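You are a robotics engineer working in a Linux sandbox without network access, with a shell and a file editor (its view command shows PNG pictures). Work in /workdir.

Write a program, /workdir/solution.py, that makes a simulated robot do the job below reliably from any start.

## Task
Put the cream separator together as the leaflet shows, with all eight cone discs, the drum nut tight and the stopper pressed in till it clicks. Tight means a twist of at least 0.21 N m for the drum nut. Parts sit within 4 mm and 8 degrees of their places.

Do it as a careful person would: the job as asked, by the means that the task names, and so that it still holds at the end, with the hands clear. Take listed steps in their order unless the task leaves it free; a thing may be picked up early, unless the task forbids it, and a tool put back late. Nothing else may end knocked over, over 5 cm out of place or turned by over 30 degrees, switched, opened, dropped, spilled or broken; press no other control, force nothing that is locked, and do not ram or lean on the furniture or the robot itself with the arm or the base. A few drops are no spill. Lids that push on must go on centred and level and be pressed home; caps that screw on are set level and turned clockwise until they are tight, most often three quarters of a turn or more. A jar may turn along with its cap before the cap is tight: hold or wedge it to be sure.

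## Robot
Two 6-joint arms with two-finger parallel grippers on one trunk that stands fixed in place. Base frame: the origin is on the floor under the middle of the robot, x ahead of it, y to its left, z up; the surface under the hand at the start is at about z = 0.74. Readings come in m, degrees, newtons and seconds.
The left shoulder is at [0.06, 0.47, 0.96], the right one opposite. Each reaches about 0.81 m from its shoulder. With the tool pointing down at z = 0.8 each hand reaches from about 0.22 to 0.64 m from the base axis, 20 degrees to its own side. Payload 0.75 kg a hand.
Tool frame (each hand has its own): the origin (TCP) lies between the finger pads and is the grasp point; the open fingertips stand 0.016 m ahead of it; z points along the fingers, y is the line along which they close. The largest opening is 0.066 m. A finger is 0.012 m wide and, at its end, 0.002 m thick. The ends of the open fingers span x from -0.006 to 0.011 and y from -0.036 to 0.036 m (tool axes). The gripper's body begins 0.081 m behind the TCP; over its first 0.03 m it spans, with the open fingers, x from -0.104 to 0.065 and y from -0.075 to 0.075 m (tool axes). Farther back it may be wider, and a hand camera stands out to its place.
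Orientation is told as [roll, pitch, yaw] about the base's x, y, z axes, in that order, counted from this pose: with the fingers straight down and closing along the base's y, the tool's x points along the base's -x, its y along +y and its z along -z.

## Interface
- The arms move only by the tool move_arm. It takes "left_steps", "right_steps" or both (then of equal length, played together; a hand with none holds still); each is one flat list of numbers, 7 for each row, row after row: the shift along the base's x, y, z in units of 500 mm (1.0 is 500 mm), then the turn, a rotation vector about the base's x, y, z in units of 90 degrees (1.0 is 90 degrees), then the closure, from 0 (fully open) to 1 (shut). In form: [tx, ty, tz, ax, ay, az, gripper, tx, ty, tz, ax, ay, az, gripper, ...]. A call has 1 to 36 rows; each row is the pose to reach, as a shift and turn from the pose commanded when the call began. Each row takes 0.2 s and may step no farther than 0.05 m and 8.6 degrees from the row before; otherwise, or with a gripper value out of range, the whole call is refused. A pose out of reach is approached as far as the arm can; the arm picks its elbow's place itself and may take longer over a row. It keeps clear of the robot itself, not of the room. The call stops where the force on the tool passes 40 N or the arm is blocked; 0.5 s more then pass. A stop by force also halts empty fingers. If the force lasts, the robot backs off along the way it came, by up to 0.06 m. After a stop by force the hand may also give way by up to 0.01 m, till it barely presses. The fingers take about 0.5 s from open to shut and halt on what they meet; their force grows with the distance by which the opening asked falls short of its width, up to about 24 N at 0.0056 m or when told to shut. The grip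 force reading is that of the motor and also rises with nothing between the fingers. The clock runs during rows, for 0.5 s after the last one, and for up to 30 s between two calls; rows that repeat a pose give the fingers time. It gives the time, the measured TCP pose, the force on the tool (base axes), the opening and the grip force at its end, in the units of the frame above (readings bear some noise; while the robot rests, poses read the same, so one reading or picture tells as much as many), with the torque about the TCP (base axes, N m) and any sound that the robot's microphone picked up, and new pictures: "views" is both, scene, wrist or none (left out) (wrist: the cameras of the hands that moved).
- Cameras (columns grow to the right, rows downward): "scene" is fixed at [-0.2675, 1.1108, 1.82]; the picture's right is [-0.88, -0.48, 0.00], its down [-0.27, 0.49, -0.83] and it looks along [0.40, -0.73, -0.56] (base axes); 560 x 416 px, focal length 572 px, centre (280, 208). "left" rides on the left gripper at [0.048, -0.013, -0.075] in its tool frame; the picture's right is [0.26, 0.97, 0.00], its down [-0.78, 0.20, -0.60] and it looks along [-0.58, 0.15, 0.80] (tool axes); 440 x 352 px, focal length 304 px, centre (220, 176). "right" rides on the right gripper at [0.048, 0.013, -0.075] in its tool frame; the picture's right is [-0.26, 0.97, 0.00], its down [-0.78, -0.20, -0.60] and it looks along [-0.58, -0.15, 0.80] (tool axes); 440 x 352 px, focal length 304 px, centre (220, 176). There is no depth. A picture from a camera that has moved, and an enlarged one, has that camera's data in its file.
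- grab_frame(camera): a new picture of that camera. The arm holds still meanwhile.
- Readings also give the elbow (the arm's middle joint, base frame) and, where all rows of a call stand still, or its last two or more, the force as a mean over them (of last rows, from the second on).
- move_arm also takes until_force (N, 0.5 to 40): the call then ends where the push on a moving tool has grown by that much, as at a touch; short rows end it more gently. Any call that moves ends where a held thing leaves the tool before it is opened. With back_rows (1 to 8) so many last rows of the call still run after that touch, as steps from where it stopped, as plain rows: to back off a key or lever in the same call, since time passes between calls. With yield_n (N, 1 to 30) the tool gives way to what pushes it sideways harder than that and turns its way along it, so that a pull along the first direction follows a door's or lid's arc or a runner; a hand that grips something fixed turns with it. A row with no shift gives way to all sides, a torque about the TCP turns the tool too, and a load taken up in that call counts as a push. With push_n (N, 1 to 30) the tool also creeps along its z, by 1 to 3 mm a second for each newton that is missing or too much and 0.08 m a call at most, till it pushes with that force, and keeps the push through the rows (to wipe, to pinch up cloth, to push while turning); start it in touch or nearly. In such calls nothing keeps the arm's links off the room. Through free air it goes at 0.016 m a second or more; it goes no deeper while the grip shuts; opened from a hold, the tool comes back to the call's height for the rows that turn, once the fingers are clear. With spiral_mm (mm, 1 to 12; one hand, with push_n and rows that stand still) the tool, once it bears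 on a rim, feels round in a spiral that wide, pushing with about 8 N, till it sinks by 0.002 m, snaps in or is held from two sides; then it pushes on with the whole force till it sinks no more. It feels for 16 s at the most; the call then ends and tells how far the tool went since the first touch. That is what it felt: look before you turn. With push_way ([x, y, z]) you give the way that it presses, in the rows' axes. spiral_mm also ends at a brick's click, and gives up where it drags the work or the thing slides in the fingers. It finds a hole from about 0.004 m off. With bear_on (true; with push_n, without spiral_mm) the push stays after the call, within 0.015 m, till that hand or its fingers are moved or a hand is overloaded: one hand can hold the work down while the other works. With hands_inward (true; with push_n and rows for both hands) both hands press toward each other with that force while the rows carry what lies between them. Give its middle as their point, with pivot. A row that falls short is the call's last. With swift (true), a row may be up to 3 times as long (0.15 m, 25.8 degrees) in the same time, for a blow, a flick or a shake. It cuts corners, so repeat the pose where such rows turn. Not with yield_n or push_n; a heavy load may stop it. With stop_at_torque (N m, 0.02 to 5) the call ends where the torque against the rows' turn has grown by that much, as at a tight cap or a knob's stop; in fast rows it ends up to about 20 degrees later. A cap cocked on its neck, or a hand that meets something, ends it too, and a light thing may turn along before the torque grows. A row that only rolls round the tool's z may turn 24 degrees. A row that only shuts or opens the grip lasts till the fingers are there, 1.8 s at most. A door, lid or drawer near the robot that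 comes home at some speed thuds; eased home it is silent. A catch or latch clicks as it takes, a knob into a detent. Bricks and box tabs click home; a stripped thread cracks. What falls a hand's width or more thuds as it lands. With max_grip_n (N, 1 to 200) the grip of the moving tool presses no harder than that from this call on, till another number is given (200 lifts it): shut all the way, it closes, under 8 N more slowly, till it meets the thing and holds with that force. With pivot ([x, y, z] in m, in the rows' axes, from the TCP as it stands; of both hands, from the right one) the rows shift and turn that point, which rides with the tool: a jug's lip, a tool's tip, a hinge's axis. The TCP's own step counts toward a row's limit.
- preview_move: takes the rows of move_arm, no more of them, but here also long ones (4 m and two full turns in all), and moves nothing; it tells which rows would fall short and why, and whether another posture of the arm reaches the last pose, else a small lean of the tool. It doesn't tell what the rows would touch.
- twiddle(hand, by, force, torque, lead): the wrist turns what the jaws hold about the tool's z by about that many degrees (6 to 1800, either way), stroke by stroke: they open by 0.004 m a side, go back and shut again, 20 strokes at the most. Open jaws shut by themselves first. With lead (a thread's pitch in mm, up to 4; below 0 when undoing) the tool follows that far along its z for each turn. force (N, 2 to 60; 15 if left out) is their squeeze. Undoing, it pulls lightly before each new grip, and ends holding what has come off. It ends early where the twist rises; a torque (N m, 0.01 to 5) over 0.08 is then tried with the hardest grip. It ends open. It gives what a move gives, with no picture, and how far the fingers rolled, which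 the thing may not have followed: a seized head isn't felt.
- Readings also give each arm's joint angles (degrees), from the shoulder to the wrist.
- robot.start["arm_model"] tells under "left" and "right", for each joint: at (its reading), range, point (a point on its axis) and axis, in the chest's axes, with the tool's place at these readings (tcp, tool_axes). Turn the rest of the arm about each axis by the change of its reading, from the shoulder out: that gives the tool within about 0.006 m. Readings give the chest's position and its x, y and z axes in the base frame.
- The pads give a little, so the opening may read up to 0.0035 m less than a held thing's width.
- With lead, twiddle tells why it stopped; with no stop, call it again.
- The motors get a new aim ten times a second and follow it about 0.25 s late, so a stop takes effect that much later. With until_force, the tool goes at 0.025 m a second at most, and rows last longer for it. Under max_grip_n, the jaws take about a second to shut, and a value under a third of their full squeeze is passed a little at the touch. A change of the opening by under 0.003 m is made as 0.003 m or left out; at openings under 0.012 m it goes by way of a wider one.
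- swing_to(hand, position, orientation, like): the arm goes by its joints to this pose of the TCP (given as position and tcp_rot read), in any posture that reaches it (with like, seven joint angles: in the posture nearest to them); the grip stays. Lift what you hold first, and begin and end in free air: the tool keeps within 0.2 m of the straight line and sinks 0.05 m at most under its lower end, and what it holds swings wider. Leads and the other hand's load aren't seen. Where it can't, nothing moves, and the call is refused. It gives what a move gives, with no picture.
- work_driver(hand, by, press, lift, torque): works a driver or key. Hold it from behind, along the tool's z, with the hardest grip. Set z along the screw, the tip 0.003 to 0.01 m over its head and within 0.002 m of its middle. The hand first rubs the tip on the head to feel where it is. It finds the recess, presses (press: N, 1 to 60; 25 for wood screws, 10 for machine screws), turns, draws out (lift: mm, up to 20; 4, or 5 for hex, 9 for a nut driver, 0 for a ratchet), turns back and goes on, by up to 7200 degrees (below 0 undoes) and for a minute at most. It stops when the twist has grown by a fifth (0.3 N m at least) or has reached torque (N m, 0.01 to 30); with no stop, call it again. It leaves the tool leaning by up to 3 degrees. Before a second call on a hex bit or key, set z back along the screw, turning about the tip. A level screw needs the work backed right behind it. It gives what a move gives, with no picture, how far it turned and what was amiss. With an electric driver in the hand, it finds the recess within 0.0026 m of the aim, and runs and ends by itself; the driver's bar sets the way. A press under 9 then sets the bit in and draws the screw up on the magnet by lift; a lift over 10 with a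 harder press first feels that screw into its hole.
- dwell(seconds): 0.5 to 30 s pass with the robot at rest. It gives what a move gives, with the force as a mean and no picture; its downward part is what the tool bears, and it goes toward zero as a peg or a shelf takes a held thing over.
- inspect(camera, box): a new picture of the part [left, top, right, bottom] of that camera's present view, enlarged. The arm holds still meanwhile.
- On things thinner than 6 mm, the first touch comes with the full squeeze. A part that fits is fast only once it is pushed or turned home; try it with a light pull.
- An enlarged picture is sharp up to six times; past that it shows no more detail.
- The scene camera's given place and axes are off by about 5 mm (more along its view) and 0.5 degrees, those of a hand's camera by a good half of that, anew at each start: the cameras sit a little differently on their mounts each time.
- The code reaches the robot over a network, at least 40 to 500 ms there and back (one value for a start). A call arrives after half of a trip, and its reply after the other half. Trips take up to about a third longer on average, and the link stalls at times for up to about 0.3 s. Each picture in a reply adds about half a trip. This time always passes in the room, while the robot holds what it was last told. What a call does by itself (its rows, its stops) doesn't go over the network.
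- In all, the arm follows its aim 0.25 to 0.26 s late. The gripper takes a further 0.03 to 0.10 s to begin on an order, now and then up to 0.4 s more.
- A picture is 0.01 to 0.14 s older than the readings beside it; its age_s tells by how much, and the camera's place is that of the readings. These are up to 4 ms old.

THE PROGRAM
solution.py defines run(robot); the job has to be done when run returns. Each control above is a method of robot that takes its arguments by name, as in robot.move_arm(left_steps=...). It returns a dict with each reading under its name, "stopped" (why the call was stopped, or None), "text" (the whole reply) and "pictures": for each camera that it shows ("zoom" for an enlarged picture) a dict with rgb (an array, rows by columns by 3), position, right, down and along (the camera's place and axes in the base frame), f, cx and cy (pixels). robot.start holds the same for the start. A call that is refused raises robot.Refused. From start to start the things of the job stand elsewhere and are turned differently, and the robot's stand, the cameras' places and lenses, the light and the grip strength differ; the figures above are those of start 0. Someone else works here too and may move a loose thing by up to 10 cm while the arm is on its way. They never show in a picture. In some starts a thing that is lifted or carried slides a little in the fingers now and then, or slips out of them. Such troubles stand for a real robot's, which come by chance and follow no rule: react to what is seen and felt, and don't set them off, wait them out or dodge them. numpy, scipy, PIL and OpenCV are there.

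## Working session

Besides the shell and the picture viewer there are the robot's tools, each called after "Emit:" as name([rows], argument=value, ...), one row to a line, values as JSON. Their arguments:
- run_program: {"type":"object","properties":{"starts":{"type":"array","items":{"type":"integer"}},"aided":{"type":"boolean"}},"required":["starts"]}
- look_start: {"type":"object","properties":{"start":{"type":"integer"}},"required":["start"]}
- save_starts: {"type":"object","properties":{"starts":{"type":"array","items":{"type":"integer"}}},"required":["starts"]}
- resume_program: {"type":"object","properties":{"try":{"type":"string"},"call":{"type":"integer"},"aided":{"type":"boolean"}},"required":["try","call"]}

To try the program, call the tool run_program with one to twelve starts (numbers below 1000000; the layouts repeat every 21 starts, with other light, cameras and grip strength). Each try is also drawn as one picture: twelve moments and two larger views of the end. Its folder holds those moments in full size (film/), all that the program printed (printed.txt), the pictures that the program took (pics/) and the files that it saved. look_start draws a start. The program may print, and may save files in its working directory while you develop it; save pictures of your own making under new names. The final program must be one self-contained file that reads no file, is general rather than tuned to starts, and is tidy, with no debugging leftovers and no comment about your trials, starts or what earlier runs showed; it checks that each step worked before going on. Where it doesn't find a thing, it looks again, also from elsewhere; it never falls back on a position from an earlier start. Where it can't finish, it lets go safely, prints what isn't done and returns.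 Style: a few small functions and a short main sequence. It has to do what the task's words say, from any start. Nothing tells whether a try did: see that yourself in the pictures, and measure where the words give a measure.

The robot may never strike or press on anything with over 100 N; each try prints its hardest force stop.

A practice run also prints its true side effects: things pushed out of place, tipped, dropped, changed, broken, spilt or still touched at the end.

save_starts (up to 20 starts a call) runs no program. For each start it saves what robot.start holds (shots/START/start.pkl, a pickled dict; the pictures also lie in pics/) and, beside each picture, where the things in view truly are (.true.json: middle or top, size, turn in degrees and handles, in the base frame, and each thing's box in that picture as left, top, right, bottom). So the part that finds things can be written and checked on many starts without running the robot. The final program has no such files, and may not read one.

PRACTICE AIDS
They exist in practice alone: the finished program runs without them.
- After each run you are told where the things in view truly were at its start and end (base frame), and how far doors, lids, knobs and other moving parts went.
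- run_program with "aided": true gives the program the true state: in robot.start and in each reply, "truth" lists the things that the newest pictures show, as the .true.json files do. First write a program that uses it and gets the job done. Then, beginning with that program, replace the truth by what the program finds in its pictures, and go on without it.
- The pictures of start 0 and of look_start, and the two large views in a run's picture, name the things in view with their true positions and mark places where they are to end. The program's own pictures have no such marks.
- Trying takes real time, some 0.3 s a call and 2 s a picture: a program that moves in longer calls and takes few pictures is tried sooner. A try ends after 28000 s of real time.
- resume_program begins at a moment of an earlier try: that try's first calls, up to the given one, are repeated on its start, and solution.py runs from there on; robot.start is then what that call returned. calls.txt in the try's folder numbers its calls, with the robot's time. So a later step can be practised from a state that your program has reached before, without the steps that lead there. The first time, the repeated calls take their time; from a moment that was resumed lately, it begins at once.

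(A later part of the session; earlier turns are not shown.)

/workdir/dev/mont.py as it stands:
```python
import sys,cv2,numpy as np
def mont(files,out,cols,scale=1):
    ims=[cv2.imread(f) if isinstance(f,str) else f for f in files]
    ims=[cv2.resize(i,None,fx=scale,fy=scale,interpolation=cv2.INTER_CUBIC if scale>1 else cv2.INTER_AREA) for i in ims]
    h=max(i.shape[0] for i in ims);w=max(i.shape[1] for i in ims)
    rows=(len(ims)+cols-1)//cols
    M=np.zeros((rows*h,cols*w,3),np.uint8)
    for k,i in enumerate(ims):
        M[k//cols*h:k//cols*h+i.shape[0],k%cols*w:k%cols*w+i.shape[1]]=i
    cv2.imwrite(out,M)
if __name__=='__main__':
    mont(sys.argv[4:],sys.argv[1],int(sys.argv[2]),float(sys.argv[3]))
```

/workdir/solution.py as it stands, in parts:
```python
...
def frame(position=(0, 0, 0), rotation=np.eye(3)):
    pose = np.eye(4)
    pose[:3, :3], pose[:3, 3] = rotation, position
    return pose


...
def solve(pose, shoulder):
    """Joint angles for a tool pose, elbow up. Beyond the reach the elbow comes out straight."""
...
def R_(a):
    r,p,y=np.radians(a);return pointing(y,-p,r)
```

Emit:
run_program(starts=[1])

```text
start 1: the program ran to its end; ended at 202 s after 159 calls; force stops 0; side effects: none; picture: runs/008_start1/film.png
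truly, at the start (base frame, m): drum base middle [0.342, -0.226, 0.787], turned 59.0 degrees; sealing ring middle [0.33, -0.401, 0.754], turned -92.0 degrees; disc carrier middle [0.686, -0.342, 0.769], turned -62.0 degrees; cone disc middle [0.323, 0.176, 0.771], turned -97.0 degrees; cone disc middle [0.313, 0.091, 0.771], turned -97.0 degrees; cone disc middle [0.302, 0.006, 0.771], turned -97.0 degrees; cone disc middle [0.292, -0.08, 0.771], turned -97.0 degrees; cone disc middle [0.408, 0.166, 0.771], turned -97.0 degrees; cone disc middle [0.398, 0.081, 0.771], turned -97.0 degrees; cone disc middle [0.388, -0.004, 0.771], turned -97.0 degrees; cone disc middle [0.378, -0.09, 0.771], turned -97.0 degrees; necked top disc middle [0.504, 0.044, 0.759], turned 164.0 degrees; drum hood middle [0.52, 0.186, 0.777], turned -91.0 degrees; skim milk spout middle [0.352, -0.569, 0.779], turned -91.0 degrees; cream spout middle [0.486, -0.491, 0.756], turned -83.0 degrees; float chamber middle [0.342, -0.769, 0.76], turned -100.0 degrees
truly, at the end (base frame, m): drum base middle [0.342, -0.226, 0.787], turned 59.0 degrees; sealing ring middle [0.33, -0.401, 0.754], turned -92.0 degrees; disc carrier middle [0.686, -0.342, 0.769], turned -62.0 degrees; cone disc middle [0.323, 0.176, 0.771], turned -97.0 degrees; cone disc middle [0.313, 0.091, 0.771], turned -97.0 degrees; cone disc middle [0.302, 0.006, 0.771], turned -97.0 degrees; cone disc middle [0.292, -0.08, 0.771], turned -97.0 degrees; cone disc middle [0.408, 0.166, 0.771], turned -97.0 degrees; cone disc middle [0.398, 0.081, 0.771], turned -97.0 degrees; cone disc middle [0.388, -0.004, 0.771], turned -97.0 degrees; cone disc middle [0.378, -0.09, 0.771], turned -97.0 degrees; necked top disc middle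 [0.504, 0.044, 0.759], turned 164.0 degrees; drum hood middle [0.52, 0.186, 0.777], turned -91.0 degrees; skim milk spout middle [0.352, -0.569, 0.779], turned -91.0 degrees; cream spout middle [0.486, -0.491, 0.756], turned -83.0 degrees; float chamber middle [0.342, -0.769, 0.76], turned -100.0 degrees
every row is in reach
right hand would fall short: row 1 (row 1: the arm is stretched; short by 0.181 m and 0.0 degrees; no clear posture reaches the last pose from here)
```

```bash
cd /workdir; python3 -c "import matplotlib" ; cat > dev/b2.py <<'E'
import pickle,numpy as np,sys
sys.path.insert(0,'.')
import solution as S
np.set_printoptions(precision=2,suppress=True,linewidth=220)
d=pickle.load(open(f'runs/008_start1/log.pkl','rb'))['log']
c=np.cumsum([l['d'] for l in d],0);P=np.array([l['rep']['right_position'] for l in d])*1e3-[500,-470,980]
Q=np.array([np.degrees(S.solve(S.frame(l['rep']['right_position'],S.R_(l['rep']['right_tcp_rot'])),np.array([.06,-.47,.96]))) for l in d])
J=np.array([l['rep']['right_joint angles'] for l in d]);F=np.array([l['rep']['right_ft_force'] for l in d])
for ax in range(3):
    sl=slice(40*ax,40*ax+40);print('cmd',c[sl,ax].round(1));
    for k in range(3): print('xyz'[k],P[sl,k])
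    for k in ((1,3,5),(0,6),(1,3,5))[ax]: print('j',k,J[sl,k])
for i in range(120,len(d)): print(d[i]['tag'],P[i]-c[i],Q[i],J[i],F[i])
E
python3 dev/b2.py
```

```text
cmd [ 0.8  1.6  2.4  3.2  4.   4.8  5.6  6.4  7.2  8.   8.8  9.6 10.4 11.2 12.  12.8 13.6 14.4 15.2 16.  15.2 14.4 13.6 12.8 12.  11.2 10.4  9.6  8.8  8.   7.2  6.4  5.6  4.8  4.   3.2  2.4  1.6  0.8 -0. ]
x [-0.5 -0.1  0.4  1.6  2.3  2.5  3.7  4.8  6.   6.2  7.4  8.1  9.1  9.4 10.4 10.9 12.1 13.  13.8 14.4 14.6 14.7 14.7 15.1 14.8 13.6 13.5 12.5 12.4 12.3 10.8 10.   9.9  8.5  7.1  6.6  4.8  4.2  3.1  2.8]
y [ 1.5  1.6  1.6  1.5  1.3  1.3  0.5  0.6  0.4  0.4  0.6  0.2  0.3  0.4  0.4  0.5  0.4  0.4  0.5  0.3  0.3  0.3  0.2  0.2  0.2  0.2  0.1  0.   0.   0.   0.1  0.1  0.1  0.1  0.1  0.  -0.1  0.  -0.1 -0.1]
z [ -2.9  -4.   -4.2  -3.6  -4.   -3.9  -3.7  -4.2  -3.6  -3.7  -4.3  -4.4  -4.1  -5.   -4.3  -4.9  -4.8  -4.4  -4.3  -4.1  -4.   -3.9  -3.9  -4.2  -4.8  -7.2  -7.3  -9.5  -9.5  -9.4 -10.9 -10.4 -10.1  -9.3  -9.4  -9.3
  -9.2  -9.3  -9.   -8.9]
j 1 [17.2 17.5 17.6 17.7 17.9 17.9 18.1 18.4 18.6 18.6 18.8 19.  19.1 19.3 19.5 19.6 19.8 20.  20.1 20.3 20.3 20.3 20.3 20.3 20.3 20.3 20.3 20.3 20.3 20.3 20.1 20.  19.9 19.6 19.3 19.2 18.9 18.8 18.6 18.5]
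j 3 [82.7 82.7 82.5 82.2 82.  82.  81.6 81.3 80.9 80.8 80.6 80.4 80.1 80.  79.7 79.6 79.3 79.  78.6 78.4 78.3 78.3 78.3 78.3 78.5 78.9 79.  79.4 79.4 79.4 80.  80.  80.1 80.4 80.9 81.  81.5 81.6 82.  82. ]
j 5 [80.6 80.6 80.6 80.7 80.7 80.7 80.9 80.9 81.1 81.1 81.1 81.1 81.3 81.3 81.4 81.4 81.5 81.6 81.8 81.9 81.9 81.9 81.9 81.8 81.7 81.5 81.5 81.3 81.2 81.2 81.1 81.1 81.1 81.  80.9 80.8 80.7 80.7 80.6 80.6]
cmd [ 0.4  0.8  1.2  1.6  2.   2.4  2.8  3.2  3.6  4.   4.4  4.8  5.2  5.6  6.   6.4  6.8  7.2  7.6  8.   7.6  7.2  6.8  6.4  6.   5.6  5.2  4.8  4.4  4.   3.6  3.2  2.8  2.4  2.   1.6  1.2  0.8  0.4 -0. ]
x [2.7 2.6 2.5 2.4 2.3 2.6 2.5 2.4 2.3 2.3 2.2 2.1 2.  1.9 1.9 1.8 1.8 1.7 1.6 1.6 1.5 1.5 1.4 1.4 1.4 1.3 1.3 1.3 1.3 1.3 1.6 1.6 1.5 1.5 1.5 1.2 1.  0.9 1.1 1.1]
y [-0.1 -0.1  0.   0.1  0.1  0.3  0.4  0.6  0.6  1.8  1.9  2.   2.6  2.7  3.1  3.3  3.6  4.   4.1  4.5  4.7  4.8  4.8  4.8  4.9  4.9  4.9  4.8  4.8  4.8  4.7  4.1  4.   4.   3.9  3.2  2.6  2.5  1.7  1.4]
z [-8.9 -8.9 -9.  -9.  -8.9 -8.9 -9.1 -9.1 -9.1 -9.  -8.9 -8.9 -8.8 -8.8 -8.7 -8.7 -8.6 -8.5 -8.5 -8.4 -8.4 -8.3 -8.3 -8.2 -8.2 -8.1 -8.  -8.  -7.9 -7.9 -8.  -8.  -8.  -8.  -7.9 -7.7 -7.9 -7.8 -7.7 -7.7]
j 0 [-0.4 -0.4 -0.4 -0.4 -0.4 -0.4 -0.4 -0.3 -0.3 -0.2 -0.1 -0.1 -0.1 -0.1  0.   0.   0.   0.1  0.1  0.2  0.2  0.2  0.2  0.2  0.2  0.2  0.2  0.2  0.2  0.2  0.2  0.1  0.1  0.1  0.1  0.  -0.1 -0.1 -0.2 -0.2]
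j 6 [-0.6 -0.6 -0.6 -0.6 -0.6 -0.6 -0.6 -0.6 -0.6 -0.5 -0.5 -0.5 -0.4 -0.4 -0.3 -0.3 -0.3 -0.2 -0.2 -0.1 -0.1 -0.1 -0.1 -0.1 -0.1 -0.1 -0.1 -0.1 -0.1 -0.1 -0.1 -0.1 -0.1 -0.1 -0.1 -0.2 -0.3 -0.3 -0.4 -0.4]
cmd [ 0.8  1.6  2.4  3.2  4.   4.8  5.6  6.4  7.2  8.   8.8  9.6 10.4 11.2 12.  12.8 13.6 14.4 15.2 16.  15.2 14.4 13.6 12.8 12.  11.2 10.4  9.6  8.8  8.   7.2  6.4  5.6  4.8  4.   3.2  2.4  1.6  0.8 -0. ]
x [ 1.1  1.1  1.   0.  -0.5 -1.2 -1.1 -0.7 -0.6 -0.6 -0.9 -0.8 -0.7 -1.  -0.7 -0.7 -0.5 -0.2  0.1  0.   0.1  0.4  0.5  1.1  1.4  1.7  2.4  2.3  2.8  2.5  2.4  2.5  2.2  2.4  2.6  2.5  2.2  2.6  2.5  2.9]
y [ 1.3  1.3  1.2  1.3  0.9  0.8  0.7  0.6  0.8  0.8  0.6  0.6  0.7  0.7  0.5  0.5  0.5  0.4  0.5  0.5  0.5  0.4  0.4  0.3  0.2  0.3  0.2  0.1  0.1  0.2  0.1  0.1  0.1  0.1 -0.2 -0.2 -0.1 -0.1 -0.1  0.1]
z [-7.6 -7.5 -7.5 -7.3 -7.2 -6.7 -6.5 -5.6 -4.3 -3.9 -2.9 -2.6 -1.6 -1.3 -0.9  0.9  1.3  2.7  3.5  3.8  4.   4.2  4.3  4.4  4.5  4.7  4.7  4.4  4.3  3.4  2.3  2.3  0.7  0.6  0.2  0.1 -1.1 -1.4 -1.5 -1.7]
j 1 [18.  18.  17.9 17.9 17.9 17.9 17.9 17.9 17.9 17.9 17.9 17.8 17.8 17.8 17.8 17.8 17.8 17.8 17.8 17.7 17.7 17.7 17.7 17.7 17.7 17.7 17.7 17.7 17.7 17.7 17.6 17.6 17.6 17.6 17.6 17.6 17.6 17.6 17.6 17.6]
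j 3 [82.6 82.6 82.6 82.6 82.5 82.5 82.5 82.3 82.1 82.  81.8 81.8 81.6 81.5 81.5 81.2 81.1 80.9 80.7 80.7 80.7 80.6 80.6 80.6 80.6 80.6 80.6 80.7 80.7 80.9 81.1 81.1 81.5 81.5 81.5 81.6 81.8 81.9 81.9 82. ]
j 5 [80.4 80.4 80.4 80.7 80.8 81.  81.  81.2 81.5 81.6 81.8 81.9 82.1 82.2 82.3 82.6 82.6 82.8 82.9 83.  83.  83.  82.9 82.8 82.7 82.6 82.4 82.3 82.1 82.  81.8 81.7 81.4 81.4 81.2 81.2 80.9 80.8 80.7 80.5]
rest [ 2.6  0.  -2.2] [-0.45 17.53 82.16  1.01 80.52 -0.62] [-0.4 17.6  0.  82.1  1.  80.5 -0.6] [5.1 0.6 2.2]
rest [ 2.2 -0.1 -2.8] [-0.46 17.48 82.36  1.01 80.37 -0.63] [-0.5 17.6  0.  82.1  1.  80.5 -0.6] [3.3 1.  1.8]
rest [ 2.  -0.1 -3.1] [-0.46 17.52 82.36  1.01 80.43 -0.63] [-0.5 17.6  0.  82.2  1.  80.5 -0.6] [3.  0.5 1.9]
rest [ 1.9 -0.2 -3.3] [-0.48 17.5  82.42  1.01 80.39 -0.65] [-0.5 17.6  0.  82.2  1.  80.5 -0.6] [2.4 0.2 2.2]
up [ -0.1  -0.1 -14.3] [-0.46 17.42 76.97  0.98 87.41 -0.6 ] [-0.5 17.5  0.  76.9  1.  87.4 -0.6] [ 0.9  0.2 -5.5]
down [ 1.4 -0.2 -3.4] [-0.48 17.41 82.58  1.01 80.32 -0.65] [-0.5 17.5  0.  82.4  1.  80.4 -0.6] [ 6.5 -0.7  2.4]
up [ -0.4  -0.2 -15.9] [-0.47 17.39 77.33  0.98 87.09 -0.62] [-0.5 17.5  0.  77.2  1.  87.1 -0.6] [ 0.2 -0.4 -6. ]
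down [ 1.6 -0.2 -2.5] [-0.48 17.35 82.49  1.01 80.37 -0.65] [-0.5 17.5  0.  82.3  1.  80.5 -0.6] [6.8 0.2 2.5]
up [  0.5  -0.2 -12.2] [-0.47 17.3  76.75  0.99 87.46 -0.62] [-0.5 17.4  0.  76.5  1.  87.6 -0.6] [-2.3 -1.2 -5.4]
down [ 2.5  0.  -0.7] [-0.45 17.33 82.18  1.01 80.5  -0.62] [-0.4 17.4  0.  82.   1.  80.6 -0.6] [ 4.4 -0.5  3.1]
up [  0.2  -0.2 -13.6] [-0.47 17.33 76.97  0.99 87.31 -0.62] [-0.5 17.4  0.  76.8  1.  87.4 -0.6] [-1.2  1.3 -5.6]
down [ 1.9 -0.1 -2.1] [-0.46 17.33 82.45  1.01 80.33 -0.63] [-0.5 17.4  0.  82.3  1.  80.4 -0.6] [5.7 0.8 3.2]
up [  0.6  -0.1 -10.5] [-0.46 17.3  76.43  0.99 87.78 -0.6 ] [-0.5 17.4  0.  76.3  1.  87.8 -0.6] [-4.4  1.  -4.9]
down [ 3.8 -0.1  1.3] [-0.46 17.45 81.61  1.01 80.85 -0.62] [-0.5 17.5  0.  81.5  1.  80.9 -0.6] [ 1.5 -0.2  4.3]
up [  0.5   0.  -12.4] [-0.45 17.37 76.68  0.99 87.56 -0.59] [-0.5 17.5  0.  76.6  1.  87.6 -0.6] [-4.1 -0.4 -6.1]
down [ 2.1 -0.2 -1.1] [-0.48 17.4  82.15  1.01 80.66 -0.64] [-0.5 17.5  0.  82.   1.  80.7 -0.7] [4.5 0.2 4.7]
up [ -0.1  -0.1 -13. ] [-0.46 17.4  76.75  0.98 87.65 -0.6 ] [-0.5 17.5  0.  76.6  1.  87.7 -0.7] [-2.2  0.8 -5.6]
down [ 2.3 -0.2 -0.1] [-0.48 17.41 81.94  1.01 80.86 -0.64] [-0.5 17.5  0.  81.9  1.  80.9 -0.7] [3.2 1.2 3.2]
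up [ -0.1   0.  -13.9] [-0.45 17.35 77.01  0.98 87.35 -0.59] [-0.5 17.4  0.  76.9  1.  87.5 -0.7] [-2.6 -0.3 -5.6]
down [2.5 0.1 0.5] [-0.44 17.29 82.    1.01 80.72 -0.6 ] [-0.5 17.4  0.  81.8  1.  80.8 -0.7] [2.2 0.9 3.3]
left [ 0.7 -0.9 -1.5] [ 4.61 17.42 82.19  1.03 80.51  4.04] [ 4.6 17.5  0.  82.1  1.  80.6  4. ] [-6.6 -1.1  0. ]
right [ 1.6  0.2 -3.6] [-0.43 17.59 82.35  1.01 80.57 -0.39] [-0.4 17.6  0.  82.3  1.  80.6 -0.4] [7.1 0.4 2.2]
left [-0.4 -1.5 -3.8] [ 4.53 17.55 82.45  1.06 80.53  3.96] [ 4.5 17.6  0.  82.4  1.  80.6  3.9] [-7.1 -0.9 -2. ]
right [ 1.3 -0.3 -3.9] [-0.49 17.54 82.48  1.01 80.48 -0.46] [-0.5 17.6  0.  82.3  1.  80.6 -0.5] [4.7 0.8 2.3]
left [-0.7 -2.5 -3.8] [ 4.41 17.47 82.56  1.05 80.49  3.93] [ 4.4 17.6  0.  82.4  1.  80.6  3.9] [-6.7 -0.6 -2.2]
right [ 0.9  0.9 -3.9] [-0.33 17.53 82.5   1.01 80.58 -0.4 ] [-0.3 17.6  0.  82.3  1.  80.7 -0.4] [ 0.   0.4 -0.6]
left [-1.1 -1.2 -3.6] [ 4.58 17.48 82.52  1.06 80.63  4.1 ] [ 4.6 17.6  0.  82.3  1.  80.8  4.1] [-12.   -1.8  -3.4]
right [ 1.3  1.7 -3.7] [-0.23 17.53 82.45  1.01 80.52 -0.3 ] [-0.2 17.7  0.  82.3  1.  80.7 -0.3] [6.3 0.3 2.7]
left [-0.6 -2.7 -3.6] [ 4.38 17.55 82.41  1.06 80.67  4.01] [ 4.4 17.6  0.  82.3  1.  80.7  4. ] [-7.9 -1.5 -1.7]
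right [ 1.4  1.5 -3.8] [-0.26 17.56 82.44  1.01 80.51 -0.42] [-0.2 17.7  0.  82.3  1.  80.6 -0.4] [4.9 0.4 2.2]
left [-0.4 -3.2 -3.9] [ 4.31 17.59 82.41  1.06 80.63  3.94] [ 4.3 17.6  0.  82.3  1.  80.7  3.9] [-7.2 -1.2 -1.1]
right [ 1.2  0.7 -3.9] [-0.36 17.59 82.41  1.01 80.61 -0.52] [-0.4 17.7  0.  82.3  1.  80.7 -0.6] [2.5 0.4 0.5]
left [-0.5 -2.7 -3.9] [ 4.38 17.58 82.42  1.06 80.62  4.  ] [ 4.4 17.7  0.  82.3  1.  80.7  4. ] [-4.8 -1.5 -1. ]
right [ 1.5  2.2 -4.1] [-0.17 17.59 82.45  1.01 80.47 -0.33] [-0.2 17.7  0.  82.2  1.  80.6 -0.4] [ 6.5 -0.2  3.3]
left [-0.6 -3.2 -4.1] [ 4.31 17.63 82.39  1.07 80.71  3.94] [ 4.3 17.7  0.  82.3  1.  80.8  4. ] [-10.5  -1.5  -4.3]
right [ 1.8  1.4 -4.3] [-0.27 17.72 82.29  1.01 80.6  -0.43] [-0.3 17.8  0.  82.2  1.  80.6 -0.5] [6.2 0.5 2.5]Traceback (most recent call last):
  File "<string>", line 1, in <module>
    import matplotlib
ModuleNotFoundError: No module named 'matplotlib'
```

```bash
cd /workdir; python3 - <<'E'
import pickle,glob
seen={}
for f in glob.glob('runs/007*/log.pkl')+glob.glob('runs/00[456]*/log.pkl'):
    for l in pickle.load(open(f,'rb'))['log']:
        for t in l['rep'].get('truth',[]) or []:
            seen.setdefault(t['name'],{})[f]=t
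for n,v in seen.items():
    print(n,len(v),{k:x for k,x in list(v.values())[0].items() if k!='box'})
    if n in('milk tank','tank stopper') or 'separ' in n or 'nut' in n:
        for f,t in v.items(): print('   ',f,t['centre'],t['size'],t['yaw'])
E
python3 dev/mont.py dev/m.png 5 0.8 runs/007_start10/pics/0[0-9][0-9]_right.png runs/007_start10/pics/0[1-9][0-9]_left.png
```

```text
drum base 6 {'name': 'drum base', 'centre': [0.29, -0.007, 0.787], 'size': [0.078, 0.078, 0.095], 'yaw': -144.0, 'tilt': 0, 'foot_top_z': [0.74, 0.835]}
sealing ring 6 {'name': 'sealing ring', 'centre': [0.342, -0.119, 0.754], 'size': [0.07, 0.07, 0.004], 'yaw': -90.0, 'tilt': 0, 'foot_top_z': [0.752, 0.756]}
disc carrier 6 {'name': 'disc carrier', 'centre': [0.59, 0.064, 0.769], 'size': [0.058, 0.058, 0.058], 'yaw': 10.0, 'tilt': 0, 'foot_top_z': [0.74, 0.798]}
cone disc 6 {'name': 'cone disc', 'centre': [0.354, 0.111, 0.771], 'size': [0.058, 0.057, 0.018], 'yaw': -94.0, 'tilt': 0, 'foot_top_z': [0.762, 0.78]}
necked top disc 6 {'name': 'necked top disc', 'centre': [0.573, 0.311, 0.759], 'size': [0.058, 0.057, 0.038], 'yaw': 114.0, 'tilt': 0, 'foot_top_z': [0.74, 0.778]}
drum hood 6 {'name': 'drum hood', 'centre': [0.474, 0.282, 0.777], 'size': [0.069, 0.069, 0.075], 'yaw': -111.0, 'tilt': 0, 'foot_top_z': [0.74, 0.815]}
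skim milk spout 6 {'name': 'skim milk spout', 'centre': [0.285, -0.319, 0.779], 'size': [0.18, 0.108, 0.079], 'yaw': -101.0, 'tilt': 0, 'foot_top_z': [0.74, 0.819]}
cream spout 6 {'name': 'cream spout', 'centre': [0.532, -0.284, 0.756], 'size': [0.161, 0.108, 0.033], 'yaw': -85.0, 'tilt': 0, 'foot_top_z': [0.74, 0.773]}
milk float 1 {'name': 'milk float', 'centre': [0.622, 0.175, 0.749], 'size': [0.055, 0.055, 0.018], 'yaw': 47.0, 'tilt': 0, 'foot_top_z': [0.74, 0.758]}
float chamber 6 {'name': 'float chamber', 'centre': [0.414, -0.53, 0.76], 'size': [0.108, 0.108, 0.041], 'yaw': 134.0, 'tilt': 0, 'foot_top_z': [0.74, 0.781]}
```

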